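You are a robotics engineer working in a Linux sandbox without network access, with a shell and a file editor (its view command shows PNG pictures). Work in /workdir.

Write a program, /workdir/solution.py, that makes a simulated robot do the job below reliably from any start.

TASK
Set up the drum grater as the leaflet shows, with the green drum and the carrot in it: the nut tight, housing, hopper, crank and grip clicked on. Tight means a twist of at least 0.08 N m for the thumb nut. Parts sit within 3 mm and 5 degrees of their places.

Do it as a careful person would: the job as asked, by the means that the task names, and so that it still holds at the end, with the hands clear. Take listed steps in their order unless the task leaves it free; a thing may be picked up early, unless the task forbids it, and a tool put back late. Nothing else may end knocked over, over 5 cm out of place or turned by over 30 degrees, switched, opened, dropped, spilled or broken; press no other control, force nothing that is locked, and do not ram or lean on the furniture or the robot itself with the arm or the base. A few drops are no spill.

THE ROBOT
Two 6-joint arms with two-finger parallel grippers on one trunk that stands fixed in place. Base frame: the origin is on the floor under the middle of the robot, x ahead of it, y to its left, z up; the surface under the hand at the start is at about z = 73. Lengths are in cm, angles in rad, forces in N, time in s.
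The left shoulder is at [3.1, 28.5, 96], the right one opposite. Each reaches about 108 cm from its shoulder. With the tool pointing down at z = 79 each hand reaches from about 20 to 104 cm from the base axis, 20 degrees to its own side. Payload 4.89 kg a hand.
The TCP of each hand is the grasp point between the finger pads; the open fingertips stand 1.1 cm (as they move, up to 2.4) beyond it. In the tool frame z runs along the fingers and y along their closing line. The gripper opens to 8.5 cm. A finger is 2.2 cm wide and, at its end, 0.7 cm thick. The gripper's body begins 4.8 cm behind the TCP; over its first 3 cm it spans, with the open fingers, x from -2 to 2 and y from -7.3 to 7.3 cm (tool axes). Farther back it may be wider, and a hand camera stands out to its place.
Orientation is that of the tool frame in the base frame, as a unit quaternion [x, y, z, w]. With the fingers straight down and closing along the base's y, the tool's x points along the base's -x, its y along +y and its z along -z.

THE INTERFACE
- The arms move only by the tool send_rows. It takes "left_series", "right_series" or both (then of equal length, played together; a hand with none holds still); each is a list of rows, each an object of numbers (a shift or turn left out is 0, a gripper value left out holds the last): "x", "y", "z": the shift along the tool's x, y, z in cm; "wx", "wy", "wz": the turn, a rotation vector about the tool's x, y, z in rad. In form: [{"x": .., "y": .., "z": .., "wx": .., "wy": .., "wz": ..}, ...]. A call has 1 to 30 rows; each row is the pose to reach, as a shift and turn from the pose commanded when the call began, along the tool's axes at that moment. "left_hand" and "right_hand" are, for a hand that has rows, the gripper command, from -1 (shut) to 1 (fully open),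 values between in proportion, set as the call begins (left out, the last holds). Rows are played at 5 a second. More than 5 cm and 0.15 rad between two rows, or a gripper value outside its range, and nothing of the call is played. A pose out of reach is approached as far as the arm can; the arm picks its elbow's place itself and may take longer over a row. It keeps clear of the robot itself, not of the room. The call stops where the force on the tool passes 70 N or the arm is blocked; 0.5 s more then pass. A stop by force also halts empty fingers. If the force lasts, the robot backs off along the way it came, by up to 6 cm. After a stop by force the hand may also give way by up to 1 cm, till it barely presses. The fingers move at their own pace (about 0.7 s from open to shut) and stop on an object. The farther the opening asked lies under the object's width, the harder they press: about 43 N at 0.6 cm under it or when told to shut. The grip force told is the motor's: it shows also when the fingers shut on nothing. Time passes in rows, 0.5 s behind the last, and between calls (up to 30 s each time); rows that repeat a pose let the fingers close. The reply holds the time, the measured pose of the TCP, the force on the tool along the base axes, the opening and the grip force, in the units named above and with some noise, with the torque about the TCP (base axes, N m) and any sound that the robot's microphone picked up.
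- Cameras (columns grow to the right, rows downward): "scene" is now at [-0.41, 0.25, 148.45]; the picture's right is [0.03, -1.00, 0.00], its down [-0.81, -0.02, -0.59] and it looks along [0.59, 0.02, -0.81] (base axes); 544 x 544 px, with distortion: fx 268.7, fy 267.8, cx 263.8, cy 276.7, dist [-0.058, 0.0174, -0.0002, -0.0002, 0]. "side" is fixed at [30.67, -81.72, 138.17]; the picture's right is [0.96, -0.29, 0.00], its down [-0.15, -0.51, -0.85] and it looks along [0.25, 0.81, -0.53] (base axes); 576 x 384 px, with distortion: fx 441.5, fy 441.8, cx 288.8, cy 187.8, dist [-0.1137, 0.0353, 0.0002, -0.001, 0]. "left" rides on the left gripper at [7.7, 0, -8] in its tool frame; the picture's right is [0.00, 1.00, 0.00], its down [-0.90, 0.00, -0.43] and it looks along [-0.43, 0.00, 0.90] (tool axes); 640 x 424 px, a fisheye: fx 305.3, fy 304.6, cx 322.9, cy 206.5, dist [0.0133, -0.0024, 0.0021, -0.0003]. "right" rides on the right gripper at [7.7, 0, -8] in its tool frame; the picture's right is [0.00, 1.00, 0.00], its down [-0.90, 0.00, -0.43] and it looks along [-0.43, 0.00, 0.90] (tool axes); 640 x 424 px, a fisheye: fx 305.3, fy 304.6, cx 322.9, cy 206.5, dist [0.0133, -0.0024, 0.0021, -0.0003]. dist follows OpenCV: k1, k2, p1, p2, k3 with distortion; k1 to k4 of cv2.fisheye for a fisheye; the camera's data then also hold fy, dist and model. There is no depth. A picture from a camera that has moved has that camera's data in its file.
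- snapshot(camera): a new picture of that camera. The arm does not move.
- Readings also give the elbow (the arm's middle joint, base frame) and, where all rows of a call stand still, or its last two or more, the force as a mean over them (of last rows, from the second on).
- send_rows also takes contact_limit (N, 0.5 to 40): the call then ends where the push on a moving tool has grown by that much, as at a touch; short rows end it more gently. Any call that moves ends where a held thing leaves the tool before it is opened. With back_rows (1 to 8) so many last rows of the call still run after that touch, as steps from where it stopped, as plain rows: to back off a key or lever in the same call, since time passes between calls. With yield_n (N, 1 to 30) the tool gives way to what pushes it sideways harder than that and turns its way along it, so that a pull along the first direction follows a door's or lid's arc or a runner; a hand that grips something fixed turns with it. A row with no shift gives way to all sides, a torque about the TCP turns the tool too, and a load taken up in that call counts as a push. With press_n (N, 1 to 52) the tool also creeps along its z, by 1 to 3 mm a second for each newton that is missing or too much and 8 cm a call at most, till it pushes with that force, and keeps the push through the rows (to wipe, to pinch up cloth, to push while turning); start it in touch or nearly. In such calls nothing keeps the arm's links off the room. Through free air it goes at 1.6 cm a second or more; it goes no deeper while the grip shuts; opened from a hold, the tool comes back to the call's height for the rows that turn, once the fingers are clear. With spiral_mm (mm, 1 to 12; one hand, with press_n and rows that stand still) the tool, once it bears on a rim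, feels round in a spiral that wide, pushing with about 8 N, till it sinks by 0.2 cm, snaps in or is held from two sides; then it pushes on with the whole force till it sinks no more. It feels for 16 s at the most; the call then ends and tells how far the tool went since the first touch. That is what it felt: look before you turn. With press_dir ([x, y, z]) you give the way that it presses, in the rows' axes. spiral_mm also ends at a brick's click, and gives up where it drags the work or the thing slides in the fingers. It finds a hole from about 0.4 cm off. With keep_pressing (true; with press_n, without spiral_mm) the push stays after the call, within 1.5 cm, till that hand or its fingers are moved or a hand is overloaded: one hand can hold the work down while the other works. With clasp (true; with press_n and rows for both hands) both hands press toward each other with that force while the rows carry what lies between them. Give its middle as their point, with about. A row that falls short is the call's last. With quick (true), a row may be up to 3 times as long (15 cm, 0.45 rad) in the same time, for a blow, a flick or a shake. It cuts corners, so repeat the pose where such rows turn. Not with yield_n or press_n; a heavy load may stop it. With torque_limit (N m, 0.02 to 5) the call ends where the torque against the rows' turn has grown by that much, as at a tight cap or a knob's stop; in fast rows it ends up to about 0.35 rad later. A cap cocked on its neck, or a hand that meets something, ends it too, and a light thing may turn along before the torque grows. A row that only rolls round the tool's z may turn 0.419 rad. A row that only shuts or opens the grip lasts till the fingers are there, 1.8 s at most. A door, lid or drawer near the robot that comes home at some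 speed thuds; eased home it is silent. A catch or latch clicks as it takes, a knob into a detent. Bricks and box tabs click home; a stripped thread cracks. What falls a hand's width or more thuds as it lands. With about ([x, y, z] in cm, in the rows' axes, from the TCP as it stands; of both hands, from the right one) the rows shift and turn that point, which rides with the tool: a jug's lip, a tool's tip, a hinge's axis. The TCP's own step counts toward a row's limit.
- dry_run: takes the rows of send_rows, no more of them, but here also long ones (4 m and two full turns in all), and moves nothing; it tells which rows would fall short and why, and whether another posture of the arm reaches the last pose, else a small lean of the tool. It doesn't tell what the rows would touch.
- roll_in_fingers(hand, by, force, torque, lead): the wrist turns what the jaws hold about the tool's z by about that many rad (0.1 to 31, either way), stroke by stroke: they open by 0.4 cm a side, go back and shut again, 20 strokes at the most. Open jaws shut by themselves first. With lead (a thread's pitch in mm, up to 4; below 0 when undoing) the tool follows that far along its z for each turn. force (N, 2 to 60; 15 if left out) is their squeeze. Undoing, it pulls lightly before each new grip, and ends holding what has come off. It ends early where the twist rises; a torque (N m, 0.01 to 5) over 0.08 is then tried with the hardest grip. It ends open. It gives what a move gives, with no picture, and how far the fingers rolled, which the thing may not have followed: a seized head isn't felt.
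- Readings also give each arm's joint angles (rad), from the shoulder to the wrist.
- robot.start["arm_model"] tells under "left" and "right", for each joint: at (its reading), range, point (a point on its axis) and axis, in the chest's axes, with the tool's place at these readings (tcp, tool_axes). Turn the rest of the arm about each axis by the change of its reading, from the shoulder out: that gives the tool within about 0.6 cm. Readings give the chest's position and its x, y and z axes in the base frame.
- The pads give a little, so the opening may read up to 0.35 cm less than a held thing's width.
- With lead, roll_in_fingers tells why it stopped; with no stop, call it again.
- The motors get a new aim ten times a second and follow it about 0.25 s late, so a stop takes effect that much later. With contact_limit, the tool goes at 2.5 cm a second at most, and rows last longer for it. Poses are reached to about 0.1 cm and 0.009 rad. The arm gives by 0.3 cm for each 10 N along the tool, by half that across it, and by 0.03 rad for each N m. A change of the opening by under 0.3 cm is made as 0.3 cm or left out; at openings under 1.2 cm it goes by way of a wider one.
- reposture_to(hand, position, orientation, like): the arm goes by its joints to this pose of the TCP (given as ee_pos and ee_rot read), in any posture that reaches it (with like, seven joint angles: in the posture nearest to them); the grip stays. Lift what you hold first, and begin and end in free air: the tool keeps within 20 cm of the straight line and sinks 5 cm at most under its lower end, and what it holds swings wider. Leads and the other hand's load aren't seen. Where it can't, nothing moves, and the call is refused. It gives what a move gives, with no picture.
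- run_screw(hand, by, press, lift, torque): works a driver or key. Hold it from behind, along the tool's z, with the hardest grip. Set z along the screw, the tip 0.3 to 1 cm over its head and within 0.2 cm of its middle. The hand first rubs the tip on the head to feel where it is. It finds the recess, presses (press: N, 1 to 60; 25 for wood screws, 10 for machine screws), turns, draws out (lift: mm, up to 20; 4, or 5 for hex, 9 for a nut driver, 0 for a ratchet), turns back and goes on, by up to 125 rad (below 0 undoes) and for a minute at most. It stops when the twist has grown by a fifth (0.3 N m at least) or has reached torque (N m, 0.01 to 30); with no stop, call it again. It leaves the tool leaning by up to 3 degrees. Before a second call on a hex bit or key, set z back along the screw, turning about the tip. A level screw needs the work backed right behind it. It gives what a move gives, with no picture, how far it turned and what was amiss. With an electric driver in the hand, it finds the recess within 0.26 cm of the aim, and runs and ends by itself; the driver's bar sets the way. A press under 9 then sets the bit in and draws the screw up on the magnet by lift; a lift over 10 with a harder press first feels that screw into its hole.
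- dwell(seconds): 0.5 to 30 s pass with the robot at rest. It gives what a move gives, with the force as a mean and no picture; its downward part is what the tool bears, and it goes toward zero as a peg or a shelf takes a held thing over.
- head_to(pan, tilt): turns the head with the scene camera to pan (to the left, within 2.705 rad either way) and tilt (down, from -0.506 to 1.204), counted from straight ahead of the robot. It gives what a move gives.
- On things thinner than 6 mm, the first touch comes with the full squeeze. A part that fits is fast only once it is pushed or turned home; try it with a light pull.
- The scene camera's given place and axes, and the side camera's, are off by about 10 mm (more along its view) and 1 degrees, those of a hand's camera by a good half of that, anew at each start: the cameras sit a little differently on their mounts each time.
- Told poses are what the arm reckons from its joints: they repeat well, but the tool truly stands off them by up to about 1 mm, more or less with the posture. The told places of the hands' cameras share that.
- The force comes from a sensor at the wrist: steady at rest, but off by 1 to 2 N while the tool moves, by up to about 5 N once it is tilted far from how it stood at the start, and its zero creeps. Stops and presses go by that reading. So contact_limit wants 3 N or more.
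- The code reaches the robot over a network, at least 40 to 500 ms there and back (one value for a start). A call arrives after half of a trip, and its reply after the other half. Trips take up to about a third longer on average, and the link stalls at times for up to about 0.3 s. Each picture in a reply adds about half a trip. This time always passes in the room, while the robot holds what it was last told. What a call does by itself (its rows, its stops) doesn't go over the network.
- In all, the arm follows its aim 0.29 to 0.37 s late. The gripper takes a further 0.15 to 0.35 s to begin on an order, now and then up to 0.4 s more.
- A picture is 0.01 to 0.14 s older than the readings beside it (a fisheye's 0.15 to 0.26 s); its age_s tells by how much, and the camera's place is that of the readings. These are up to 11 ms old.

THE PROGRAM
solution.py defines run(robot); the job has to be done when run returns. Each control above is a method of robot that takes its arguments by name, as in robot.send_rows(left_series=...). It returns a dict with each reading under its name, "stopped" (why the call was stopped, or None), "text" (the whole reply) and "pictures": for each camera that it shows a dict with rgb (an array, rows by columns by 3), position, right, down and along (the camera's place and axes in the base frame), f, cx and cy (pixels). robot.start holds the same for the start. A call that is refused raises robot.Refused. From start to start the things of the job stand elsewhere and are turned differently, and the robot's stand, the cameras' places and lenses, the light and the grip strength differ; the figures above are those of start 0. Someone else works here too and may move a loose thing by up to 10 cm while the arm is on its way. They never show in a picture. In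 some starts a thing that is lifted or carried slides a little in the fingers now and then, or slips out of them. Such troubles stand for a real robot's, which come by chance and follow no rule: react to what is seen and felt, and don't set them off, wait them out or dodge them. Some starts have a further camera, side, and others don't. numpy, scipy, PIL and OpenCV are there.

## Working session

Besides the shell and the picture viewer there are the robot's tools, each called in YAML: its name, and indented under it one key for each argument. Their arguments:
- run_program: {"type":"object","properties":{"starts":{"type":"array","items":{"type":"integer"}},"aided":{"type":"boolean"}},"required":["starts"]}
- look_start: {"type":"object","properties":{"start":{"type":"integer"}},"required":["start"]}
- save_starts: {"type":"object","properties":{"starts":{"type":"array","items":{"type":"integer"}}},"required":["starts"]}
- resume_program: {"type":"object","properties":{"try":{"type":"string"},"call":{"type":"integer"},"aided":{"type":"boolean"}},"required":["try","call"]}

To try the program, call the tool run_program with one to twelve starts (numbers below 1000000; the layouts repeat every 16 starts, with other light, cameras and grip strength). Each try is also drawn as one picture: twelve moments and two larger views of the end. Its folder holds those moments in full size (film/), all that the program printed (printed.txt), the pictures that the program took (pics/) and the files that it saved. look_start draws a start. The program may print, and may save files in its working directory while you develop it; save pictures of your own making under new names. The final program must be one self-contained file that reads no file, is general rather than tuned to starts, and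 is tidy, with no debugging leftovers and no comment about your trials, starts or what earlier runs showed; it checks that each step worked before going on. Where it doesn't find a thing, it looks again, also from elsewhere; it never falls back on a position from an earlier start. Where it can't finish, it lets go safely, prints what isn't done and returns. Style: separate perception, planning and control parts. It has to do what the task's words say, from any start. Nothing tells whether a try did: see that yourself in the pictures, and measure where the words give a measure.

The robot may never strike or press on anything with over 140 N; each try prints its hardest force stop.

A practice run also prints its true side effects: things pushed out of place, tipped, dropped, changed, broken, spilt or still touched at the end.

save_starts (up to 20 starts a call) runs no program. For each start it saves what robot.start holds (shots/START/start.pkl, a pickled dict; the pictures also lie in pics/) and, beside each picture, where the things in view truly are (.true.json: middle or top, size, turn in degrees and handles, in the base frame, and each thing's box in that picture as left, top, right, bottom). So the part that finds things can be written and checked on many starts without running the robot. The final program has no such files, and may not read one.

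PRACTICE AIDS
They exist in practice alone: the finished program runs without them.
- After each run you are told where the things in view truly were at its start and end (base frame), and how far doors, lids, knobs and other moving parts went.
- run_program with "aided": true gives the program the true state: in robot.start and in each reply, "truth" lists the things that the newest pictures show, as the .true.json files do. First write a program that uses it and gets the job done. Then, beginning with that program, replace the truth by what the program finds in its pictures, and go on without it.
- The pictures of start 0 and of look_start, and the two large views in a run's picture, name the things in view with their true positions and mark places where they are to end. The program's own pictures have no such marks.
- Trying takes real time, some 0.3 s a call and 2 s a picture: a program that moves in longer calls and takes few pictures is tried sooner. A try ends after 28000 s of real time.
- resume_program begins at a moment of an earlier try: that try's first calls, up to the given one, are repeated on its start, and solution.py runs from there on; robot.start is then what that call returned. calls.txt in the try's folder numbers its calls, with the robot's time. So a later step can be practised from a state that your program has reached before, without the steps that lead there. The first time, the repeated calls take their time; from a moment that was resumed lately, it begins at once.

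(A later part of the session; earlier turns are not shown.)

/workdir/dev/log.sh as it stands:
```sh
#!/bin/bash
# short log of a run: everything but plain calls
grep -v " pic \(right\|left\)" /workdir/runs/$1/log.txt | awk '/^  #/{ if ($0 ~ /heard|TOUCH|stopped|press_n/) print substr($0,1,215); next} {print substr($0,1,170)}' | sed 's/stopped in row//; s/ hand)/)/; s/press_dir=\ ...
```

resume_program:
  try: "007_start3"
  call: 117

```text
start 3: the program ran to its end; ended at 2755 s after 1757 calls; force stops 0; side effects: gr drum is still touched; gr crank is still touched; gr nut is still touched; picture: runs/012_start3/film.png
truly, at the start (base frame, cm): catch bowl middle [43.8, 6.9, 76.2], turned 33.0 degrees; green grating drum middle [54.9, 24.6, 78.2], turned 113.0 degrees; white bush middle [52.1, -27.2, 75.0], turned -88.0 degrees; carrot piece middle [61.4, 10.2, 76.0], turned -144.0 degrees; wooden pusher middle [70.8, -1.7, 78.4], turned 75.0 degrees; grater housing middle [47.1, -8.0, 77.0], turned 5.0 degrees; grater crank middle [56.9, -33.1, 76.4], turned -90.0 degrees; thumb nut middle [58.6, -18.1, 75.1], turned 31.0 degrees; black crank grip middle [43.1, -23.7, 75.3], turned -158.0 degrees; grater hopper middle [76.3, -19.9, 75.6], turned 82.0 degrees; grater stand middle [61.4, -2.5, 78.6], turned -90.0 degrees; yellow grating drum middle [45.4, 24.6, 78.2], turned 167.0 degrees; grey parts board middle [56.9, -2.0, 74.9], turned -90.0 degrees; grater leaflet middle [94.8, 20.5, 86.3], turned -91.0 degrees; stock pot lid middle [90.4, -55.0, 94.4], turned -78.0 degrees
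truly, at the end (base frame, cm): catch bowl middle [61.6, 0.5, 77.8], turned 4.0 degrees; green grating drum middle [61.4, -7.5, 86.4], turned 180.0 degrees; white bush middle [61.4, -11.0, 86.4], turned 179.0 degrees; carrot piece middle [61.5, 10.2, 76.0], turned -144.0 degrees; wooden pusher middle [70.9, -1.7, 78.4], turned 75.0 degrees; grater housing middle [61.4, -6.7, 87.9], turned -90.0 degrees; grater crank middle [58.8, -13.2, 84.7], turned 180.0 degrees; thumb nut middle [61.4, -13.9, 86.5], turned -177.0 degrees; black crank grip middle [43.1, -23.8, 75.3], turned -158.0 degrees; grater hopper middle [77.1, -20.1, 75.4], turned 90.0 degrees; grater stand middle [61.5, -2.4, 78.6], turned -91.0 degrees; grey parts board middle [57.0, -2.0, 74.9], turned -90.0 degrees; yellow grating drum middle [45.5, 24.6, 78.2], turned 177.0 degrees; grater leaflet middle [94.8, 20.5, 86.3], turned -91.0 degrees
lf.robot.send_rows(**options))
                      ~~~~~~~~~~~~~~~~~~~~^^^^^^^^^^^
  File "solution.py", line 2207, in call
    r=f(**kw); s.n+=1
           ~~~~~~~~~~~~^^
Refused: row 1 steps farther than a row can; nothing moved

real 4630 cpu 36
```

```bash
cd /workdir; dev/log.sh 012_start3 | cut -c1-250 | grep -v "^ \(stand\|fitted housing\|examine\|confirm\)"
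```

```text
== bush after call 117 real 0 cpu 1
 held bush im3 q 0.51 moved [ 0. 0.03 -0.01] [0. 0. 0.] at [20.23 -9.25 3.96]
 picked bush right tilt 0 w 3.180 open 5.380
 #129 t272 l4 press_n=4 F [-3.7 0.7 0.7] M [-0.05 -0.08 -0.09] gap 5.640 P [-5.84 -0.02 12.8 ] LF [-3.7 0.7 0.7] [-0.05 -0.08 -0.09] LP [-5.84 -0.02 12.8 ] 
 held bush im4 q 0.62 moved [ 0.04 -0. -0.06] [0. 0.1 0.1] at [12.18 -0.03 12.01]
 fitted drum im5 q 0.48 moved [ 0.03 -0.03 0.02] [ 0.3 0. -0.4] at [-5.58 -0.06 12.12]
 held bush im6 q 0.66 moved [ 0. 0. -0.] [-0. -0.1 -0.1] at [ 9.25 -0.18 12. ]
 fitted drum im7 q 0.48 moved [ 0. -0.01 -0.01] [ 0.1 -0. -0.1] at [-5.58 -0.05 12.11]
 #137 t289 r18 cl=5 F [-2.6 -0.9 1.9] M [ 0.15 -0.21 -0.2 ] gap 3.080 P [ 7.2 -0.02 12.16] LF [-1. 0.4 0.9] [-0.04 -0.08 -0.01] LP [-5.84 -0.02 12.8 ] 14 (right): TOUCH 
 advanced bush short 0.568
 #138 t290 r4 press_n=7 F [ 5. -4.5 2.1] M [ 0.16 -0.27 -0.29] gap 3.080 P [ 6.66 -0.01 12.18] LF [-1.4 0.7 0.3] [-0.03 -0.03 0.01] LP [-5.84 -0.01 12.8 ] 
 slid in bush True short 0.027
 fitted drum im8 q 0.48 moved [-0.01 -0. 0. ] [ 0.7 -0.2 0.3] at [-5.67 0. 12.13]
 seated bush im9 q 0.82 moved [ 0. 0. -0.02] [0. 1.8 1.2] at [ 3.3 -0.02 12.15]
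 SEATED bush True [0.12 0.02 2.59]
== crank after call 144 real 104 cpu 9
 held crank im14 q 0.49 moved [-0. 0. 0.01] [ 0.1 -0.2 -0. ] at [23.05 -4.43 4.79]
 picked crank right tilt 0 w 1.960 open 4.160
 #156 t328 l4 press_n=4 F [-3.6 0.5 0.9] M [-0.06 -0. -0.02] gap 5.640 P [-5.83 0. 12.8 ] LF [-3.6 0.5 0.9] [-0.06 -0. -0.02] LP [-5.83 0. 12.8 ] 
 held crank im15 q 0.57 moved [-0.11 -0.02 -0.25] [-0.3 4.8 0.1] at [12.26 -0.06 11.92]
 fitted drum im16 q 0.37 moved [0.01 0.03 0.03] [0.2 0.2 0. ] at [-5.55 -0.08 12.16]
 held crank im17 q 0.53 moved [-0.02 0.02 0.02] [0.1 0.1 0.1] at [ 9.21 -0.08 12.2 ]
 fitted drum im18 q 0.39 moved [ 0. -0. -0.01] [ 0.4 0.1 -0. ] at [-5.51 -0.06 12.19]
 #164 t345 r18 cl=5 F [-2.1 -2.1 2.1] M [ 0.17 -0.41 -0.24] gap 1.960 P [ 7.81 -0.11 12.4 ] LF [-1.2 0.4 0.7] [-0.06 0.06 0.01] LP [-5.87 -0.02 12.8 ] 18 (right): TOUCH 
 advanced crank short 0.011
 slid in crank True short 0.011
 #165 t347 r7 press_n=26.0 clasp=True F [22.5 -3.4 1.2] M [ 0.08 -0.45 -0.2 ] gap 1.960 P [ 7.71 -0.01 12.44] LF [-27.3 -1.4 3. ] [0.08 0.19 0.02] LP [-5.68 0.08 12.81] {'heard': 'snap'}
 #166 t349 r6 press_n=1.5 clasp=True F [-0.2 -2.5 1.4] M [ 0.11 -0.5 -0.33] gap 1.960 P [ 7.71 -0.09 12.42] LF [-3.1 0.5 0.8] [0.1 0.12 0.1 ] LP [-5.71 -0.02 12.78] 
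 CLICK crank True snap short -0.088
 fitted drum im19 q 0.15 moved [0. 0. 0.] [0. 0. 0.] at [-5.64 0.01 12.22]
 seated crank im20 q 0.62 moved [-0.01 -0.08 0.05] [-0.4 -0.7 0.6] at [ 4.95 -0.09 12.1 ]
 SEATED crank True [-0. 0.1 0.95]
== nut after call 172 real 220 cpu 13
 held nut im25 q 0.69 moved [ 0.02 0.01 -0.01] [ 0. -0. -0.] at [11.14 -2.72 3.91]
 picked nut right tilt 0 w 2.840 open 5.040
 #184 t387 l4 press_n=4 F [-4. 0.3 0.9] M [0.05 0.11 0.11] gap 5.640 P [-5.69 -0.03 12.79] LF [-4. 0.3 0.9] [0.05 0.11 0.11] LP [-5.69 -0.03 12.79] 
 held nut im26 q 0.72 moved [-0.01 -0.01 -0.04] [-0. -0. 0.1] at [12.18 -0.01 12.02]
 fitted drum im27 q 0.25 moved [-0.01 0.02 0.02] [-0.2 -0.2 -0.1] at [-5.63 0.03 12.14]
 held nut im28 q 0.73 moved [ 0.17 -0.16 -0.01] [ 0. -0.6 1.1] at [ 9.29 -0.3 12.21]
 fitted drum im29 q 0.00 moved [0. 0. 0.] [0. 0. 0.] at [-5.65 0.03 12.14]
 #191 t400 r7 cl=5 F [-2.1 -3.2 1.2] M [ 0.14 -0.43 -0.17] gap 2.760 P [ 9.61 0.08 12.13] LF [-1.1 1.2 -0.1] [-0.06 0.03 0.05] LP [-5.7 0. 12.78] 6 (right): TOUCH 
 advanced nut short 0.912
 #192 t407 r29 press_n=5 F [ 3. -2. -1.3] M [ 0.15 -0.31 -0.24] gap 2.760 P [ 9.43 -0.08 12.26] LF [-4.2 -0. 1.2] [-0.06 -0.08 -0.09] LP [-5.77 0. 12.8 ] 
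 #193 t409 r5 press_n=5 F [ 5. -2. 1.] M [ 0.16 -0.25 -0.47] gap 2.760 P [ 9.42 -0.01 12.16] LF [-4. -0.3 1.3] [-0.11 0.12 0.06] LP [-5.77 -0.02 12.78] 
 #220 t490 r10 torque_limit=0.2 F [-2.3 -1. 1.7] M [ 0. -0.19 -0.23] gap 2.720 P [ 8.55 -0.08 12.24] LF [-0.8 -1.1 -0. ] [ 0.19 -0.12 -0.04] LP [-5.68 -0.02 12.81] 9 (right): the torque gre
 #222 t493 r3 torque_limit=0.2 F [-2.4 -1.3 1.4] M [ 0.03 -0.23 -0.24] gap 2.720 P [ 8.55 -0.03 12.24] LF [0.2 0.1 1.2] [ 0.2 -0.04 -0.01] LP [-5.68 -0.05 12.82] 3 (right): the torque grew by
 #227 t502 r30 torque_limit=0.2 F [-3.3 -2.6 1.8] M [-0.01 -0.24 -0.36] gap 2.760 P [ 8.54 0.03 12.21] LF [0. 0.2 0.6] [ 0.19 0.03 -0.07] LP [-5.68 -0.06 12.82] 3 (right): the torque grew b
 #229 t505 r30 torque_limit=0.2 F [-2.6 -2.5 1.8] M [-0.01 -0.21 -0.3 ] gap 2.760 P [ 8.54 0.05 12.18] LF [-0.2 -0. 0.5] [ 0.15 -0.07 -0.02] LP [-5.67 -0.05 12.83] 3 (right): the torque gre
 #231 t507 r30 torque_limit=0.2 F [-2.6 -2.2 1.2] M [ 0. -0.23 -0.27] gap 2.800 P [ 8.53 0.08 12.17] LF [-0.1 -0.1 0.2] [ 0.18 -0.04 0.02] LP [-5.68 -0.04 12.84] 3 (right): the torque gre
 #233 t510 r30 torque_limit=0.2 F [-2.6 -1.8 2.2] M [-0.01 -0.24 -0.33] gap 2.760 P [ 8.54 0.14 12.18] LF [ 0.2 -0.5 0.6] [0.27 0.04 0.04] LP [-5.69 -0.04 12.86] 3 (right): the torque grew b
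 #235 t513 r30 torque_limit=0.2 F [-3.5 -2.1 1.7] M [-0.01 -0.23 -0.25] gap 2.720 P [ 8.51 0.03 12.17] LF [ 0.7 0.7 -0.6] [0.2 0.03 0.05] LP [-5.71 -0.04 12.87] 3 (right): the torque grew b
 #237 t515 r30 torque_limit=0.2 F [-3. -2.8 1.8] M [-0.02 -0.36 -0.25] gap 2.720 P [ 8.52 0.13 12.15] LF [0.2 0.4 0.3] [0.17 0.04 0.01] LP [-5.7 -0.04 12.88] 3 (right): the torque grew by t
 #239 t518 r30 torque_limit=0.2 F [-3.5 -2.6 2. ] M [-0.01 -0.38 -0.2 ] gap 2.760 P [ 8.5 0.08 12.11] LF [-0.6 0.4 1.2] [ 0.19 -0.04 0.06] LP [-5.73 -0.02 12.88] 3 (right): the torque gre
 #241 t520 r30 torque_limit=0.2 F [-1.9 -2.2 2.1] M [-0.01 -0.32 -0.34] gap 2.800 P [ 8.5 0.11 12.11] LF [0.2 0.4 0.5] [0.12 0.03 0.02] LP [-5.72 -0.02 12.88] 3 (right): the torque grew by t
 #243 t523 r30 torque_limit=0.2 F [-2.5 -2.6 1.6] M [ 0.01 -0.23 -0.25] gap 2.760 P [ 8.48 0.1 12.1 ] LF [-0.2 0.3 -0.1] [0.19 0. 0.06] LP [-5.72 0. 12.89] 3 (right): the torque grew b
 #245 t526 r30 torque_limit=0.2 F [-2.9 -2.3 1.5] M [ 0.01 -0.31 -0.22] gap 2.760 P [ 8.48 0.12 12.05] LF [-0. 0.1 -0.2] [0.23 0.06 0.06] LP [-5.72 -0.01 12.9 ] 3 (right): the torque grew b
 #247 t528 r30 torque_limit=0.2 F [-1.8 -2.4 2.2] M [-0.02 -0.3 -0.2 ] gap 2.760 P [ 8.47 0.06 12.05] LF [-0.2 0.3 0.8] [0.17 0. 0.01] LP [-5.72 0. 12.91] 3 (right): the torque grew b
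 #249 t531 r29 torque_limit=0.2 F [-2.8 -2.5 1.3] M [ 0.01 -0.25 -0.21] gap 2.800 P [ 8.46 0.11 12.04] LF [0.3 0.5 0.3] [0.18 0.02 0.01] LP [-5.73 0.01 12.9 ] 3 (right): the torque grew by t
 #251 t534 r28 torque_limit=0.2 F [-3.2 -1.3 3. ] M [-0.01 -0.3 -0.22] gap 2.800 P [ 8.48 0.01 12.08] LF [ 0.2 -0. 0.4] [ 0.19 0.02 -0. ] LP [-5.72 0.03 12.88] 3 (right): the torque gre
 #253 t536 r27 torque_limit=0.2 F [-2.7 -2.1 1.7] M [-0.02 -0.27 -0.2 ] gap 2.760 P [ 8.46 0.04 11.96] LF [0.4 0. 0.4] [ 0.16 -0.03 -0.03] LP [-5.71 0.03 12.91] 3 (right): the torque grew b
 #255 t539 r26 torque_limit=0.2 F [-2.3 -1.9 1.9] M [-0.03 -0.33 -0.19] gap 2.760 P [ 8.48 0.01 12.05] LF [-0.4 0.4 0.5] [ 0.14 -0.09 0.01] LP [-5.7 0.04 12.91] 3 (right): the torque gre
 #257 t542 r24 torque_limit=0.2 F [-3.1 -2. 3.9] M [ 0.01 -0.32 -0.13] gap 2.760 P [ 8.47 0.01 12.04] LF [ 0.5 0.9 -0.1] [ 0.12 0.06 -0. ] LP [-5.71 0.04 12.9 ] 3 (right): the torque gre
 #259 t544 r24 torque_limit=0.2 F [-2.8 -2.4 2.5] M [ 0. -0.16 -0.27] gap 2.800 P [ 8.47 0. 12.04] LF [ 0.2 0.3 -0.3] [ 0.19 -0.04 0.04] LP [-5.71 0.05 12.9 ] 3 (right): the torque gre
 #261 t547 r23 torque_limit=0.2 F [-2.9 -2.1 1.9] M [-0.01 -0.2 -0.2 ] gap 2.800 P [ 8.46 -0.03 12.04] LF [0.1 0.2 0.3] [ 0.16 0.02 -0.02] LP [-5.72 0.06 12.9 ] 3 (right): the torque grew b
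 #263 t549 r22 torque_limit=0.2 F [-2.7 -2.6 3.8] M [ 0.01 -0.3 -0.27] gap 2.720 P [ 8.46 -0.06 12.03] LF [-0.1 0.8 0.4] [0.15 0. 0.05] LP [-5.71 0.06 12.92] 3 (right): the torque grew b
 #265 t552 r21 torque_limit=0.2 F [-2. -1.5 1.6] M [ 0. -0.18 -0.05] gap 2.760 P [ 8.48 -0.14 12.02] LF [-0.2 0.6 -0.4] [ 0.12 -0.08 -0.04] LP [-5.7 0.08 12.92] 3 (right): the torque gre
 #267 t555 r19 torque_limit=0.2 F [-2.6 -2. 2.5] M [ 0.01 -0.24 -0.22] gap 2.760 P [ 8.46 -0.12 12.02] LF [ 0.6 0.5 -0.4] [ 0.17 0.04 -0.04] LP [-5.73 0.08 12.9 ] 3 (right): the torque gre
 #269 t557 r19 torque_limit=0.2 F [-2.4 -2.2 2.5] M [-0.02 -0.13 -0.3 ] gap 2.800 P [ 8.45 -0.15 12.03] LF [-0.1 0.1 0.6] [ 0.17 0.01 -0. ] LP [-5.73 0.09 12.88] 3 (right): the torque gre
 #271 t560 r18 torque_limit=0.2 F [-2.5 -1.8 1.5] M [-0.02 -0.22 -0.18] gap 2.800 P [ 8.45 -0.15 12.04] LF [ 0.7 0.7 -0.1] [0.18 0.03 0.02] LP [-5.73 0.09 12.88] 3 (right): the torque grew b
 #273 t562 r17 torque_limit=0.2 F [-2.1 -1.1 3.9] M [ 0. -0.16 -0.25] gap 2.760 P [ 8.46 -0.15 12.1 ] LF [-0.2 0.5 0.4] [ 0.2 -0.01 -0.05] LP [-5.73 0.11 12.88] 3 (right): the torque gre
 #275 t565 r16 torque_limit=0.2 F [-1.9 -2. 1.7] M [-0.01 -0.18 -0.21] gap 2.720 P [ 8.49 -0.21 12.04] LF [ 0. -0.3 0.9] [ 0.16 -0.03 -0.1 ] LP [-5.72 0.12 12.87] 3 (right): the torque gre
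 #277 t568 r15 torque_limit=0.2 F [-3.9 -2.7 4.3] M [ 0.02 -0.2 -0.31] gap 2.720 P [ 8.49 -0.19 12.09] LF [0.9 0.7 0.4] [ 0.06 0.23 -0.07] LP [-5.72 0.1 12.85] 3 (right): the torque grew b
 #279 t570 r14 torque_limit=0.2 F [-2. -2.1 1.3] M [-0.01 -0.13 -0.15] gap 2.760 P [ 8.49 -0.21 12.09] LF [0.4 0.2 0.9] [ 0.1 0.05 -0.02] LP [-5.73 0.11 12.84] 3 (right): the torque grew b
 #281 t573 r14 torque_limit=0.2 F [-2.3 -1.6 2.6] M [ 0. -0.2 -0.24] gap 2.800 P [ 8.5 -0.16 12.13] LF [ 0.2 -0.3 0.2] [ 0.18 0. -0.04] LP [-5.71 0.13 12.83] 3 (right): the torque gre
 #283 t575 r13 torque_limit=0.2 F [-2.1 -2.8 3.1] M [ 0.01 -0.26 -0.21] gap 2.760 P [ 8.48 -0.21 12.14] LF [0.4 0.6 0.1] [0.14 0.08 0.01] LP [-5.73 0.12 12.83] 3 (right): the torque grew by t
 #285 t578 r12 torque_limit=0.2 F [-2.9 -2.1 1.9] M [ 0. -0.25 -0.2 ] gap 2.760 P [ 8.48 -0.13 12.18] LF [0.5 0.5 0. ] [ 0.15 0.02 -0.04] LP [-5.73 0.13 12.83] 3 (right): the torque grew b
 #287 t581 r11 torque_limit=0.2 F [-2.3 -2.4 2.2] M [-0.02 -0.26 -0.23] gap 2.760 P [ 8.49 -0.15 12.2 ] LF [ 1.3 0.2 -0.1] [ 0.1 0.06 -0.01] LP [-5.72 0.13 12.83] 3 (right): the torque gre
 #289 t583 r10 torque_limit=0.2 F [-2.4 -2.2 1.6] M [ 0.02 -0.29 -0.28] gap 2.760 P [ 8.49 -0.16 12.21] LF [0.4 0.4 0.3] [ 0.13 0.02 -0.04] LP [-5.7 0.14 12.81] 3 (right): the torque grew b
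 #291 t586 r9 torque_limit=0.2 F [-2.6 -1.8 1.9] M [ 0. -0.19 -0.23] gap 2.800 P [ 8.48 -0.15 12.22] LF [ 0.7 0.6 -0.1] [ 0.1 0.04 -0.03] LP [-5.71 0.14 12.81] 3 (right): the torque grew
 #293 t588 r8 torque_limit=0.2 F [-2.3 -2. 2.5] M [ 0. -0.19 -0.26] gap 2.800 P [ 8.47 -0.16 12.24] LF [1.1 0. 0.2] [ 0.12 -0.02 -0.06] LP [-5.7 0.14 12.81] 3 (right): the torque grew by
 #295 t591 r7 torque_limit=0.2 F [-3.1 -1.5 2.2] M [ 0. -0.25 -0.31] gap 2.760 P [ 8.49 -0.14 12.23] LF [ 0.8 0.3 -0.4] [ 0.09 0.06 -0.07] LP [-5.69 0.15 12.8 ] 3 (right): the torque grew
 #297 t594 r6 torque_limit=0.2 F [-3.1 -2.5 4. ] M [ 0. -0.16 -0.26] gap 2.720 P [ 8.48 -0.14 12.29] LF [ 0.8 1.1 -0.1] [ 0.05 0.17 -0.01] LP [-5.7 0.14 12.81] 3 (right): the torque grew
 #299 t596 r5 torque_limit=0.2 F [-2.7 -1.6 2. ] M [-0.02 -0.27 -0.23] gap 2.720 P [ 8.51 -0.07 12.25] LF [0.8 1.4 0.2] [ 0.07 0.07 -0.04] LP [-5.69 0.14 12.82] 3 (right): the torque grew by
 #301 t599 r4 torque_limit=0.2 F [-2.8 -1. 1.7] M [ 0. -0.15 -0.15] gap 2.800 P [ 8.48 -0.16 12.28] LF [0.7 1. 0.3] [ 0.09 0.12 -0.1 ] LP [-5.7 0.13 12.83] 3 (right): the torque grew by
 #303 t602 r4 torque_limit=0.2 F [-2.4 -1.5 1.8] M [ 0. -0.31 -0.24] gap 2.800 P [ 8.5 -0.07 12.22] LF [0.2 0.4 0.6] [ 0.08 -0.02 -0.05] LP [-5.69 0.13 12.84] 3 (right): the torque grew by
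 #308 t611 r30 torque_limit=0.2 F [-2.4 -2. 1.9] M [-0.02 -0.28 -0.22] gap 2.760 P [ 8.53 0.05 12.23] LF [ 0.8 0.3 -0.3] [ 0.14 0.13 -0.09] LP [-5.69 0.13 12.83] 3 (right): the torque gre
 #310 t613 r30 torque_limit=0.2 F [-2.9 -2.8 1.8] M [-0.01 -0.21 -0.29] gap 2.800 P [ 8.52 0.06 12.21] LF [ 0.6 1.3 -0.9] [0.07 0.04 0.01] LP [-5.7 0.14 12.83] 3 (right): the torque grew b
 #312 t616 r30 torque_limit=0.2 F [-2.7 -1.7 2.2] M [-0. -0.15 -0.33] gap 2.760 P [ 8.51 0.08 12.21] LF [0.2 0.8 0. ] [ 0.02 0.03 -0.03] LP [-5.7 0.15 12.82] 3 (right): the torque grew b
 #314 t619 r30 torque_limit=0.2 F [-2.7 -1.9 2.5] M [-0.01 -0.22 -0.3 ] gap 2.760 P [ 8.51 0.09 12.2 ] LF [ 1.2 0.5 -0.3] [ 0.08 0.09 -0.08] LP [-5.71 0.16 12.82] 3 (right): the torque gre
 #316 t621 r30 torque_limit=0.2 F [-2.4 -1.2 2.5] M [-0.03 -0.34 -0.18] gap 2.760 P [ 8.53 0.1 12.21] LF [0.2 0.1 0.3] [ 0.12 -0.02 -0.13] LP [-5.69 0.17 12.83] 3 (right): the torque grew b
 #318 t624 r30 torque_limit=0.2 F [-3.2 -2.4 2.2] M [-0.01 -0.34 -0.19] gap 2.760 P [ 8.53 0.08 12.14] LF [ 0.7 1.8 -0.2] [0.01 0.05 0.03] LP [-5.68 0.19 12.85] 3 (right): the torque grew b
 #320 t626 r30 torque_limit=0.2 F [-2. -0.7 1.5] M [-0.02 -0.14 -0.28] gap 2.800 P [ 8.54 0.17 12.22] LF [ 0.5 1.6 -0.4] [ 0.09 0. -0.16] LP [-5.69 0.18 12.86] 3 (right): the torque gre
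 #322 t629 r30 torque_limit=0.2 F [-2.3 -2.1 2. ] M [-0.01 -0.29 -0.27] gap 2.800 P [ 8.53 0.14 12.12] LF [ 0.7 0.8 -0.5] [ 0.05 0.04 -0.06] LP [-5.69 0.18 12.83] 3 (right): the torque gre
 #324 t632 r30 torque_limit=0.2 F [-3. -2.3 2.8] M [-0.02 -0.33 -0.24] gap 2.720 P [ 8.54 0.13 12.1 ] LF [ 0.8 0.9 -0.4] [ 0.08 0.12 -0.07] LP [-5.7 0.21 12.84] 3 (right): the torque gre
 #326 t634 r30 torque_limit=0.2 F [-1. -2.3 2.4] M [ 0.02 -0.43 -0.15] gap 2.720 P [ 8.54 0.02 12.08] LF [-0. 1.8 0.3] [0.1 0.07 0.06] LP [-5.69 0.24 12.84] 3 (right): the torque grew b
 #328 t637 r30 torque_limit=0.2 F [-2.9 -2.6 2.5] M [-0.01 -0.33 -0.34] gap 2.760 P [ 8.54 0.09 12.08] LF [ 1.1 0.8 -0.8] [ 0.07 0.03 -0.1 ] LP [-5.68 0.22 12.86] 3 (right): the torque gre
 #330 t640 r30 torque_limit=0.2 F [-2.6 -4.4 4.2] M [-0.01 -0.31 -0.39] gap 2.800 P [ 8.54 0.04 12.07] LF [0.2 1.2 0.1] [0.14 0.12 0.07] LP [-5.7 0.23 12.85] 3 (right): the torque grew by t
 #332 t642 r29 torque_limit=0.2 F [-3.1 -0.8 2.3] M [ 0.02 -0.43 -0.25] gap 2.760 P [ 8.54 0.11 12.01] LF [ 1. 1.7 -0.3] [ 0.12 0.16 -0.06] LP [-5.7 0.23 12.85] 3 (right): the torque gre
 #334 t645 r28 torque_limit=0.2 F [-2.3 -2. 2.2] M [-0.01 -0.4 -0.24] gap 2.720 P [ 8.52 -0.02 12.07] LF [0.6 1.5 0.1] [ 0.03 0.07 -0.04] LP [-5.72 0.23 12.85] 3 (right): the torque grew b
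 #336 t648 r26 torque_limit=0.2 F [-2.6 -2.2 1.9] M [-0.01 -0.2 -0.25] gap 2.760 P [ 8.51 -0.01 12.07] LF [-0.1 0.4 0. ] [ 0.07 0.03 -0.02] LP [-5.72 0.25 12.85] 3 (right): the torque gre
 #338 t650 r26 torque_limit=0.2 F [-2.8 -2.1 1.5] M [ 0.02 -0.3 -0.2 ] gap 2.800 P [ 8.53 0.02 11.97] LF [1.2 1.4 0.1] [ 0.14 0.1 -0.09] LP [-5.71 0.25 12.87] 3 (right): the torque grew b
 #340 t653 r25 torque_limit=0.2 F [-2.5 -1.8 3. ] M [ 0.01 -0.4 -0.18] gap 2.800 P [ 8.52 -0.02 12. ] LF [0.3 0.9 0.5] [ 0.09 0.06 -0.03] LP [-5.72 0.27 12.87] 3 (right): the torque grew b
 #342 t656 r24 torque_limit=0.2 F [-2.7 -2. 3.7] M [-0.02 -0.43 -0.24] gap 2.760 P [ 8.52 -0.03 12. ] LF [1.2 0.6 0.1] [ 0.11 0.18 -0.11] LP [-5.72 0.27 12.86] 3 (right): the torque grew b
 #344 t658 r22 torque_limit=0.2 F [-2.2 -2.1 2.3] M [ 0.03 -0.35 -0.12] gap 2.760 P [ 8.51 -0.09 12.02] LF [0.8 1.4 0.2] [ 0.08 0.05 -0.11] LP [-5.71 0.28 12.84] 3 (right): the torque grew b
< truncated lines 105-138 >
...0.4 ] gap 2.800 P [ 8.52 0.01 12.04] LF [ 1. 2.1 -0.2] [ 0.04 0.14 -0.15] LP [-5.74 0.42 12.71] 3 (right): the torque gre
 #417 t756 r27 torque_limit=0.2 F [-3.1 -2.3 2.6] M [-0.02 -0.33 -0.26] gap 2.800 P [ 8.52 0.05 12. ] LF [ 2.3 1.5 -0.1] [ 0.11 0.14 -0.26] LP [-5.74 0.43 12.68] 3 (right): the torque gre
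 #419 t759 r26 torque_limit=0.2 F [-1.6 -2.7 2.8] M [-0.01 -0.15 -0.22] gap 2.760 P [ 8.51 -0.04 12.06] LF [1.3 2. 0.5] [ 0.04 0.17 -0.24] LP [-5.74 0.43 12.68] 3 (right): the torque grew b
 #421 t762 r24 torque_limit=0.2 F [-2.2 -1.9 1.9] M [-0.01 -0.28 -0.18] gap 2.760 P [ 8.52 -0.03 12.02] LF [0.9 1.7 0.2] [ 0.05 0.04 -0.18] LP [-5.73 0.46 12.72] 3 (right): the torque grew b
 #423 t764 r23 torque_limit=0.2 F [-2. -2.1 3.2] M [ 0.01 -0.17 -0.24] gap 2.800 P [ 8.5 -0.04 12.07] LF [1.3 1.9 1.1] [ 0.07 0.11 -0.23] LP [-5.75 0.44 12.66] 3 (right): the torque grew b
 #425 t767 r22 torque_limit=0.2 F [-2.8 -2. 2. ] M [ 0. -0.45 -0.27] gap 2.800 P [ 8.54 -0.04 11.97] LF [1.8 1.8 1.2] [ 0.02 0.05 -0.21] LP [-5.72 0.47 12.71] 3 (right): the torque grew b
 #427 t769 r21 torque_limit=0.2 F [-2.8 -1.8 2.4] M [ 0. -0.26 -0.18] gap 2.720 P [ 8.5 -0.06 12.08] LF [ 1.9 1.5 -0.9] [ 0.08 0.27 -0.27] LP [-5.72 0.41 12.67] 3 (right): the torque gre
 #429 t772 r20 torque_limit=0.2 F [-1.7 -2.7 1.9] M [ 0.01 -0.26 -0.26] gap 2.760 P [ 8.52 -0.12 12.04] LF [1.8 1.7 0. ] [ 0.11 0.12 -0.19] LP [-5.7 0.43 12.7 ] 3 (right): the torque grew b
 #431 t774 r19 torque_limit=0.2 F [-2.6 -1.7 2. ] M [-0.01 -0.35 -0.2 ] gap 2.760 P [ 8.5 -0.14 12.01] LF [1.8 2.1 0.4] [ 0.09 0.09 -0.19] LP [-5.72 0.41 12.65] 3 (right): the torque grew b
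 #433 t777 r18 torque_limit=0.2 F [-2.9 -1.4 2.1] M [ 0. -0.36 -0.15] gap 2.800 P [ 8.51 -0.17 12. ] LF [2.3 1.6 0.1] [ 0.1 0.2 -0.23] LP [-5.71 0.45 12.62] 3 (right): the torque grew b
 #435 t780 r17 torque_limit=0.2 F [-1.8 -1.5 2.1] M [ 0.01 -0.23 -0.27] gap 2.800 P [ 8.5 -0.17 12.08] LF [ 1.3 1.8 -0.1] [ 0.09 0.1 -0.24] LP [-5.72 0.44 12.59] 3 (right): the torque gre
 #437 t782 r16 torque_limit=0.2 F [-1.8 -2.4 4.3] M [ 0.02 -0.25 -0.26] gap 2.720 P [ 8.5 -0.17 12.06] LF [1.2 1.4 1. ] [ 0.08 0.09 -0.23] LP [-5.74 0.45 12.57] 3 (right): the torque grew b
 #439 t785 r15 torque_limit=0.2 F [-2. -2. 2.] M [ 0. -0.15 -0.24] gap 2.760 P [ 8.51 -0.19 12.07] LF [ 1.4 2. -0.6] [ 0.1 0.12 -0.28] LP [-5.72 0.47 12.6 ] 3 (right): the torque grew b
 #441 t788 r14 torque_limit=0.2 F [-2. -2.3 2.6] M [ 0.01 -0.28 -0.17] gap 2.760 P [ 8.51 -0.2 12.08] LF [2.1 1.2 0.3] [ 0.09 0.14 -0.26] LP [-5.72 0.44 12.57] 3 (right): the torque grew b
 #443 t790 r14 torque_limit=0.2 F [-1.8 -2.1 2.3] M [ 0.02 -0.35 -0.26] gap 2.800 P [ 8.5 -0.22 12.12] LF [1.9 0.8 0.2] [ 0.03 0.21 -0.3 ] LP [-5.73 0.44 12.57] 3 (right): the torque grew b
 #445 t793 r13 torque_limit=0.2 F [-1.2 -3.1 3.6] M [ 0. -0.17 -0.32] gap 2.800 P [ 8.51 -0.24 12.16] LF [1.2 0.7 0.4] [ 0.1 0.15 -0.27] LP [-5.72 0.46 12.58] 3 (right): the torque grew b
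 #447 t795 r12 torque_limit=0.2 F [-2.5 -1.9 3.1] M [-0.01 -0.18 -0.35] gap 2.760 P [ 8.52 -0.21 12.19] LF [0.3 0.3 0.2] [ 0.05 0.12 -0.26] LP [-5.73 0.45 12.56] 3 (right): the torque grew b
 #449 t798 r11 torque_limit=0.2 F [-2.2 -3.3 2.9] M [ 0. -0.24 -0.26] gap 2.720 P [ 8.54 -0.18 12.23] LF [1.6 0.7 0.5] [-0.01 0.14 -0.29] LP [-5.71 0.44 12.57] 3 (right): the torque grew b
 #451 t801 r10 torque_limit=0.2 F [-1.8 -1. 2.4] M [ 0. -0.4 -0.2] gap 2.760 P [ 8.51 -0.15 12.24] LF [1.8 0.9 0.8] [ 0.05 0.15 -0.36] LP [-5.71 0.45 12.56] 3 (right): the torque grew by t
 #453 t803 r9 torque_limit=0.2 F [-2.7 -2.5 2.8] M [-0.01 -0.3 -0.31] gap 2.800 P [ 8.5 -0.15 12.26] LF [1. 0.6 0.6] [ 0.06 0.21 -0.34] LP [-5.72 0.45 12.59] 3 (right): the torque grew by
 #455 t806 r8 torque_limit=0.2 F [-2.2 -0.8 1.7] M [ 0.01 -0.22 -0.33] gap 2.760 P [ 8.5 -0.1 12.26] LF [1. 0.1 0.7] [ 0.12 0.14 -0.34] LP [-5.72 0.44 12.56] 3 (right): the torque grew by
 #457 t809 r7 torque_limit=0.2 F [-1.8 -1.7 1.4] M [-0. -0.18 -0.37] gap 2.720 P [ 8.52 -0.12 12.29] LF [1. 0.3 0.5] [ 0.05 0.12 -0.35] LP [-5.71 0.44 12.57] 3 (right): the torque grew by
 #459 t811 r6 torque_limit=0.2 F [-1.9 -1.3 1.9] M [-0.01 -0.27 -0.34] gap 2.720 P [ 8.55 -0.01 12.25] LF [1.4 0.9 0.5] [ 0.11 0.09 -0.28] LP [-5.7 0.46 12.57] 3 (right): the torque grew by
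 #461 t814 r5 torque_limit=0.2 F [-2.5 -2. 3.6] M [-0.01 -0.3 -0.26] gap 2.760 P [ 8.52 -0.04 12.26] LF [0.5 0.5 1.2] [ 0.06 0.18 -0.29] LP [-5.73 0.43 12.57] 3 (right): the torque grew by
 #463 t817 r4 torque_limit=0.2 F [-2.5 -1. 1.8] M [-0.01 -0.23 -0.46] gap 2.800 P [ 8.53 -0.04 12.25] LF [1.3 1. 0.7] [ 0.1 0.13 -0.42] LP [-5.73 0.42 12.59] 3 (right): the torque grew by
 #465 t819 r4 torque_limit=0.2 F [-2.6 -0.7 2.3] M [ 0. -0.23 -0.32] gap 2.800 P [ 8.52 -0.04 12.29] LF [3.3 5.2 1.1] [ 0.07 0.18 -0.35] LP [-5.75 0.42 12.58] 3 (right): the torque grew by
 #470 t829 r30 torque_limit=0.2 F [-3.3 -0.5 4.3] M [ 0.02 -0.16 -0.26] gap 2.800 P [ 8.51 0.05 12.22] LF [4.7 7.6 1.4] [ 0.03 0.29 -0.33] LP [-5.76 0.41 12.58] 3 (right): the torque grew b
 #472 t832 r30 torque_limit=0.2 F [-2. -1.8 1.4] M [ 0.01 -0.21 -0.35] gap 2.800 P [ 8.51 0.04 12.18] LF [2.2 2.8 0.6] [ 0.04 0.19 -0.32] LP [-5.77 0.42 12.57] 3 (right): the torque grew b
 #474 t834 r30 torque_limit=0.2 F [-1.8 -2.5 2.7] M [-0.02 -0.31 -0.38] gap 2.760 P [ 8.51 0.06 12.16] LF [1.7 1.3 0.4] [ 0.05 0.22 -0.29] LP [-5.77 0.43 12.57] 3 (right): the torque grew b
 #476 t837 r30 torque_limit=0.2 F [-1.8 -2. 2.4] M [ 0. -0.41 -0.3 ] gap 2.720 P [ 8.55 0.05 12.13] LF [1.6 1.6 0.1] [ 0.07 0.2 -0.35] LP [-5.74 0.44 12.55] 3 (right): the torque grew b
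 #477 t838 l3 F [1.5 1.2 0.4] M [ 0.09 0.16 -0.34] gap 5.640 P {'heard': 'snap'}
 #478 t840 r30 torque_limit=0.2 F [-1.8 -1.7 2.3] M [-0.02 -0.33 -0.32] gap 2.760 P [ 8.52 0.03 12.13] LF [ 1.8 1.2 -0.1] [ 0.07 0.14 -0.34] LP [-5.78 0.31 12.51] 3 (right): the torque gre
 #480 t842 r30 torque_limit=0.2 F [-3. -1.3 3.7] M [-0.03 -0.34 -0.45] gap 2.800 P [ 8.51 0.1 12.15] LF [ 2.5 1.9 -0. ] [ 0.02 0.27 -0.38] LP [-5.82 0.27 12.53] 3 (right): the torque gre
 #482 t845 r30 torque_limit=0.2 F [-2.7 -1.3 2. ] M [-0.01 -0.16 -0.32] gap 2.760 P [ 8.51 0.03 12.16] LF [2.2 2.4 0.6] [ 0.04 0.15 -0.3 ] LP [-5.83 0.27 12.52] 3 (right): the torque grew b
 #484 t847 r30 torque_limit=0.2 F [-2.2 -2. 2.1] M [-0.02 -0.37 -0.38] gap 2.760 P [ 8.5 0.13 12.14] LF [1.5 1.4 0.1] [ 0.06 0.19 -0.26] LP [-5.81 0.29 12.52] 3 (right): the torque grew b
 #486 t850 r30 torque_limit=0.2 F [-2. -1.8 1.8] M [-0.02 -0.34 -0.31] gap 2.760 P [ 8.49 0.1 12.14] LF [2. 1.7 0.7] [ 0.1 0.22 -0.31] LP [-5.82 0.22 12.54] 3 (right): the torque grew b
 #488 t852 r30 torque_limit=0.2 F [-2.6 -1.5 2.7] M [-0.02 -0.23 -0.22] gap 2.800 P [ 8.5 0.03 12.12] LF [1.9 2.9 0.8] [-0. 0.13 -0.27] LP [-5.84 0.18 12.53] 3 (right): the torque grew b
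 #490 t855 r30 torque_limit=0.2 F [-2.7 -0.8 3.8] M [-0.02 -0.39 -0.26] gap 2.800 P [ 8.5 0.11 12.11] LF [1.7 2.3 0.9] [ 0.03 0.15 -0.3 ] LP [-5.83 0.16 12.54] 3 (right): the torque grew b
 #492 t858 r30 torque_limit=0.2 F [-2.6 -1.7 3. ] M [-0.01 -0.25 -0.25] gap 2.800 P [ 8.49 0.09 12.14] LF [2.7 2.3 1.5] [ 0.02 0.2 -0.35] LP [-5.84 0.14 12.55] 3 (right): the torque grew b
 #494 t860 r29 torque_limit=0.2 F [-2.5 -1.6 1.4] M [-0.01 -0.22 -0.23] gap 2.720 P [ 8.5 0.11 12.13] LF [2.3 2.7 1.4] [ 0.05 0.12 -0.35] LP [-5.84 0.13 12.57] 3 (right): the torque grew b
 #496 t863 r27 torque_limit=0.2 F [-2.3 -2.8 2.9] M [ 0.01 -0.48 -0.23] gap 2.720 P [ 8.48 0.12 12.09] LF [3.2 4. 1.8] [ 0.02 0.12 -0.37] LP [-5.84 0.15 12.56] 3 (right): the torque grew b
 #498 t865 r27 torque_limit=0.2 F [-2.5 -0.9 2.9] M [ 0.01 -0.4 -0.13] gap 2.800 P [ 8.5 0.15 12.06] LF [2.7 2.2 0.7] [ 0.15 0.15 -0.36] LP [-5.83 0.15 12.57] 2 (right): the torque grew b
 SCREWED False popsnappop short -0.207
 more 0.163 0.165 roll -0.513 popsnappop
 fitted drum im30 q 0.00 moved [0. 0. 0.] [0. 0. 0.] at [-5.71 0. 12.1 ]
 seated nut im31 q 0.74 moved [ 0.2 0.13 -0.05] [-0. 0.8 0.1] at [ 6.13 0.17 12.07]
 SEATED nut True [0.04 0.13 0.78]
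nut: the nut is not home
 #507 t883 l2 left_hand=0.76 F [2.3 2.5 0.7] M [-0.07 0.14 -0.27] gap 7.560 P [-5.85 0.1 12.57] {'heard': 'snap'}
 #515 t904 l7 press_n=32.0 F [-2.8 -7.5 27. ] M [-0.08 0.01 0.48] gap 4.000 P [-0.25 -0.07 18.98] 
 #516 t906 l7 press_n=43.2 F [-2.4 -8.8 43.5] M [-0.46 -0.05 0.55] gap 4.000 P [-0.19 -0.06 17.89] 
 #517 t908 l6 press_n=1.5 F [ 1.5 -3.2 0.6] M [-0.02 -0.26 0.51] gap 4.000 P [-0.19 -0.06 17.89] 
 CLICK housing False short -0.011
 fitted drum im33 q 0.10 moved [0. 0. 0.] [0. 0. 0.] at [-5.67 -0. 12.16]
 #528 t932 l4 press_n=4 F [-2.5 -1.9 3.8] M [-0.16 0.21 -0.03] gap 5.640 P [-5.94 0.2 12.74] LF [-2.5 -1.9 3.8] [-0.16 0.21 -0.03] LP [-5.94 0.2 12.74] 
 advanced nut short 0.003
 #537 t949 r1 press_n=5 F [ 5. -2.1 1.9] M [ 0.15 -0.32 -0.22] gap 2.760 P [ 8.82 0.28 12.2 ] LF [-3.3 -1.5 3.5] [-0.16 0.12 -0.09] LP [-5.94 0.21 12.75] 
 #541 t955 r1 press_n=5 F [ 2.9 -3.1 1.4] M [ 0.15 -0.26 -0.18] gap 2.760 P [ 8.5 0.2 12.17] LF [-2.6 -1.3 3.6] [-0.16 0.16 0.02] LP [-5.93 0.21 12.75] 
 #545 t960 r1 press_n=5 F [ 2.7 -3.8 1.6] M [-0. -0.24 -0.19] gap 2.760 P [ 8.27 0.21 12.17] LF [-2.7 -2.4 3.7] [-0.04 0.19 0.03] LP [-5.92 0.2 12.74] 
 #549 t965 r1 press_n=5 F [ 2.7 -3.2 3.2] M [ 0.15 -0.19 -0.2 ] gap 2.760 P [ 8.06 0.2 12.2 ] LF [-2.6 -2.5 2.7] [-0.08 0.32 -0.04] LP [-5.9 0.21 12.75] 
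 #553 t971 r1 press_n=5 F [ 4.8 -2.1 2.9] M [ 0.34 -0.43 -0.41] gap 2.760 P [ 7.86 0.23 12.14] LF [-3.9 -2. 3.2] [-0.32 0.18 0.04] LP [-5.92 0.21 12.75] 
 #557 t976 r1 press_n=5 F [ 3.5 -2.5 1.8] M [ 0.34 -0.54 -0.42] gap 2.760 P [ 7.6 0.23 12.16] LF [-3.5 -2.2 4. ] [-0.31 0.25 0.1 ] LP [-5.91 0.22 12.75] 
 #561 t982 r1 press_n=5 F [ 3.2 -3.2 2. ] M [ 0.2 -0.63 -0.17] gap 2.760 P [ 7.37 0.24 12.16] LF [-3.6 -2.3 3.2] [-0.17 0.14 0.02] LP [-5.91 0.22 12.76] 
 #565 t988 r1 press_n=5 F [ 5.6 -3.1 2.5] M [ 0.32 -0.69 -0.25] gap 2.760 P [ 7.27 0.22 12.17] LF [-3.5 -2.7 3.8] [-0.3 0.24 0.13] LP [-5.88 0.23 12.76] 
 #569 t992 r1 press_n=5 F [ 3.2 -3.6 2.1] M [ 0.12 -0.4 -0.2 ] gap 3.210 P [ 6.92 0.21 12.15] LF [-2.7 -2.1 2.9] [-0.14 0.2 0.11] LP [-5.86 0.22 12.75] 
 #573 t997 r1 press_n=5 F [ 2.3 -4.5 1.8] M [ 0.11 -0.28 -0.26] gap 3.160 P [ 6.73 0.21 12.18] LF [-2.9 -2.1 2.6] [-0.13 0.16 0.01] LP [-5.87 0.22 12.74] 
 #577 t1002 r1 press_n=5 F [ 2.8 -3.6 1.9] M [ 0.14 -0.37 -0.23] gap 3.160 P [ 6.5 0.23 12.17] LF [-2.9 -2.1 3. ] [-0.12 0.18 0. ] LP [-5.87 0.23 12.74] 
 #581 t1008 r1 press_n=5 F [ 6.7 -2.4 1.3] M [ 0.14 -0.37 -0.2 ] gap 3.160 P [ 6.47 0.26 12.15] LF [-3.2 -2. 2.9] [-0.15 0.16 -0.01] LP [-5.87 0.23 12.74] 
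 #585 t1013 r1 press_n=5 F [ 4. -3.5 1.9] M [ 0.12 -0.41 -0.15] gap 3.210 P [ 6.51 0.21 12.16] LF [-3.2 -1.9 2.6] [-0.15 0.16 0.02] LP [-5.87 0.23 12.74] 
 #589 t1019 r1 press_n=5 F [ 5.2 -1.8 2.5] M [ 0.14 -0.43 -0.22] gap 3.160 P [ 6.48 0.22 12.14] LF [-3.1 -2.1 2.9] [-0.11 0.18 -0.01] LP [-5.87 0.23 12.74] 
 #593 t1024 r1 press_n=5 F [ 3.5 -1.8 2.4] M [ 0.15 -0.52 -0.22] gap 3.160 P [ 6.48 0.25 12.15] LF [-3.3 -2.2 3.2] [-0.12 0.17 0.01] LP [-5.87 0.23 12.74] 
 #597 t1029 r1 press_n=5 F [ 3.3 -0.7 2.4] M [ 0.15 -0.45 -0.21] gap 3.160 P [ 6.46 0.22 12.17] LF [-3. -2.4 3.3] [-0.09 0.19 0. ] LP [-5.87 0.23 12.74] 
 #601 t1035 r1 press_n=5 F [ 3.9 -1.4 2.1] M [ 0.16 -0.45 -0.27] gap 3.160 P [ 6.46 0.27 12.18] LF [-3.1 -2.5 3.3] [-0.08 0.18 0.01] LP [-5.87 0.23 12.74] 
 #605 t1040 r1 press_n=5 F [ 4.1 -0.2 1.4] M [ 0.18 -0.33 -0.16] gap 3.160 P [ 6.44 0.25 12.15] LF [-3.4 -2.6 3.1] [-0.08 0.17 0.02] LP [-5.87 0.23 12.74] 
 #609 t1045 r1 press_n=5 F [ 5.5 -1.7 1.9] M [ 0.12 -0.58 -0.19] gap 3.210 P [ 6.45 0.22 12.13] LF [-3.1 -2.3 3.3] [-0.12 0.22 0.03] LP [-5.87 0.22 12.74] 
 #613 t1050 r1 press_n=5 F [ 7. -1.6 2. ] M [ 0.07 -0.43 -0.1 ] gap 3.210 P [ 6.44 0.22 12.15] LF [-3.5 -2.4 3.1] [-0.07 0.19 -0.02] LP [-5.88 0.22 12.74] 
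 SCREWED False short -2.497
 more 0.006 -0.006 roll -1.691 
 more 0.045 0.046 roll -1.672 
 more 0.065 0.005 roll -1.627 
 more 0.205 0.156 roll -1.618 
 more 0.426 0.349 roll -1.581 
 more 0.475 0.456 roll -1.571 
 more 0.565 0.476 roll -1.539 
 more 0.708 0.574 roll -1.511 
 more 0.697 0.666 roll -1.489 
 more 0.679 0.654 roll -1.464 
 more 0.702 0.701 roll -1.426 
 more 0.803 0.767 roll -1.403 
 more 0.704 0.768 roll -1.374 
 more 0.727 0.744 roll -1.335 
 fitted drum im34 q 0.06 moved [0. 0. 0.] [0. 0. 0.] at [-5.8 0.07 12.09]
 seated nut im35 q 0.35 moved [ 2.18 -0.45 0.44] [-0. -1.6 -0.7] at [ 5.82 -0.06 12.31]
 SEATED nut True [-0.18 0.23 1. ]
nut: the nut is not home
 #1854 t2713 l4 press_n=4 F [-5. -2.3 1.1] M [-0.14 0.34 -0.14] gap 5.640 P [-5.75 0.29 12.67] LF [-5. -2.3 1.1] [-0.14 0.34 -0.14] LP [-5.75 0.29 12.67] 
 advanced nut short -0.183
 #1860 t2730 r6 press_n=5 F [ 2.8 -0.9 2.6] M [ 0.41 -0.43 -0.27] gap 2.800 P [ 8.31 0.1 12.31] LF [-5.7 -2.8 1.4] [-0.35 0.07 -0.28] LP [-5.76 0.28 12.64] 
 #1864 t2738 r13 press_n=5 F [ 3.4 -3.2 2.6] M [ 0.41 -0.27 -0.13] gap 2.760 P [ 7.93 0.07 12.28] LF [-5.2 -1.6 0.8] [-0.36 0.19 -0.17] LP [-5.75 0.3 12.66] 
 #1868 t2747 r13 press_n=5 F [ 3.9 -3.6 3.1] M [ 0.41 -0.31 -0.07] gap 2.760 P [ 7.92 0.09 12.29] LF [-5.5 -2. 1.2] [-0.32 0.18 -0.05] LP [-5.75 0.32 12.66] 
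 #1872 t2753 r5 quick=True torque_limit=0.3 F [-0.6 -0.9 1.7] M [ 0.09 -0.22 -0.22] gap 2.800 P [ 8.06 0.09 12.17] LF [-0.5 0.4 0.2] [ 0.13 0.03 -0.22] LP [-5.77 0.32 12.68] 3 (right): th
Traceback (most recent call last):
 File "solution.py", line 2281, in run
 for name in TODO: job.step(name)
 ~~~~~~~~^^^^^^
 File "solution.py", line 2265, in step
 CUR['base']=SEATS[name].base; checkpoint(name,self.body.robot,self.body); _step(self,name)
 ~~~~~^^^^^^^^^^^
 File "solution.py", line 2153, in step
 return self.fitter.fit(name)
 ~~~~~~~~~~~~~~~^^^^^^
 File "solution.py", line 2109, in fit
 done = self.screw_on(hand, hold)
 File "solution.py", line 2290, in so
 r=_so(self,hand,hold); body,world=self.body,self.world
 File "solution.py", line 2224, in g
 r=f(self,*a,**k); after(r,before,*a,**k); return r
 File "solution.py", line 2057, in screw_on
 stopped = swing_to(last, 0.4, quick=True, torque_limit=0.3)
 File "solution.py", line 2036, in swing_to
 stopped = body.play(hand, [shift(axis * (depth + d)) @ turn(axis * a, centre) @ nominal
 File "solution.py", line 1502, in play
 return self.play_together({hand: poses}, **options)
 ~~~~~~~~~~~~~~~~~~^^^^^^^^^^^^^^^^^^^^^^^^^^
 File "solution.py", line 1494, in play_together
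 reply = self.note(self.robot.send_rows(**options))
 ~~~~~~~~~~~~~~~~~~~~^^^^^^^^^^^
 File "solution.py", line 2207, in call
 r=f(**kw); s.n+=1
Refused: row 1 steps farther than a row can; nothing moved
```

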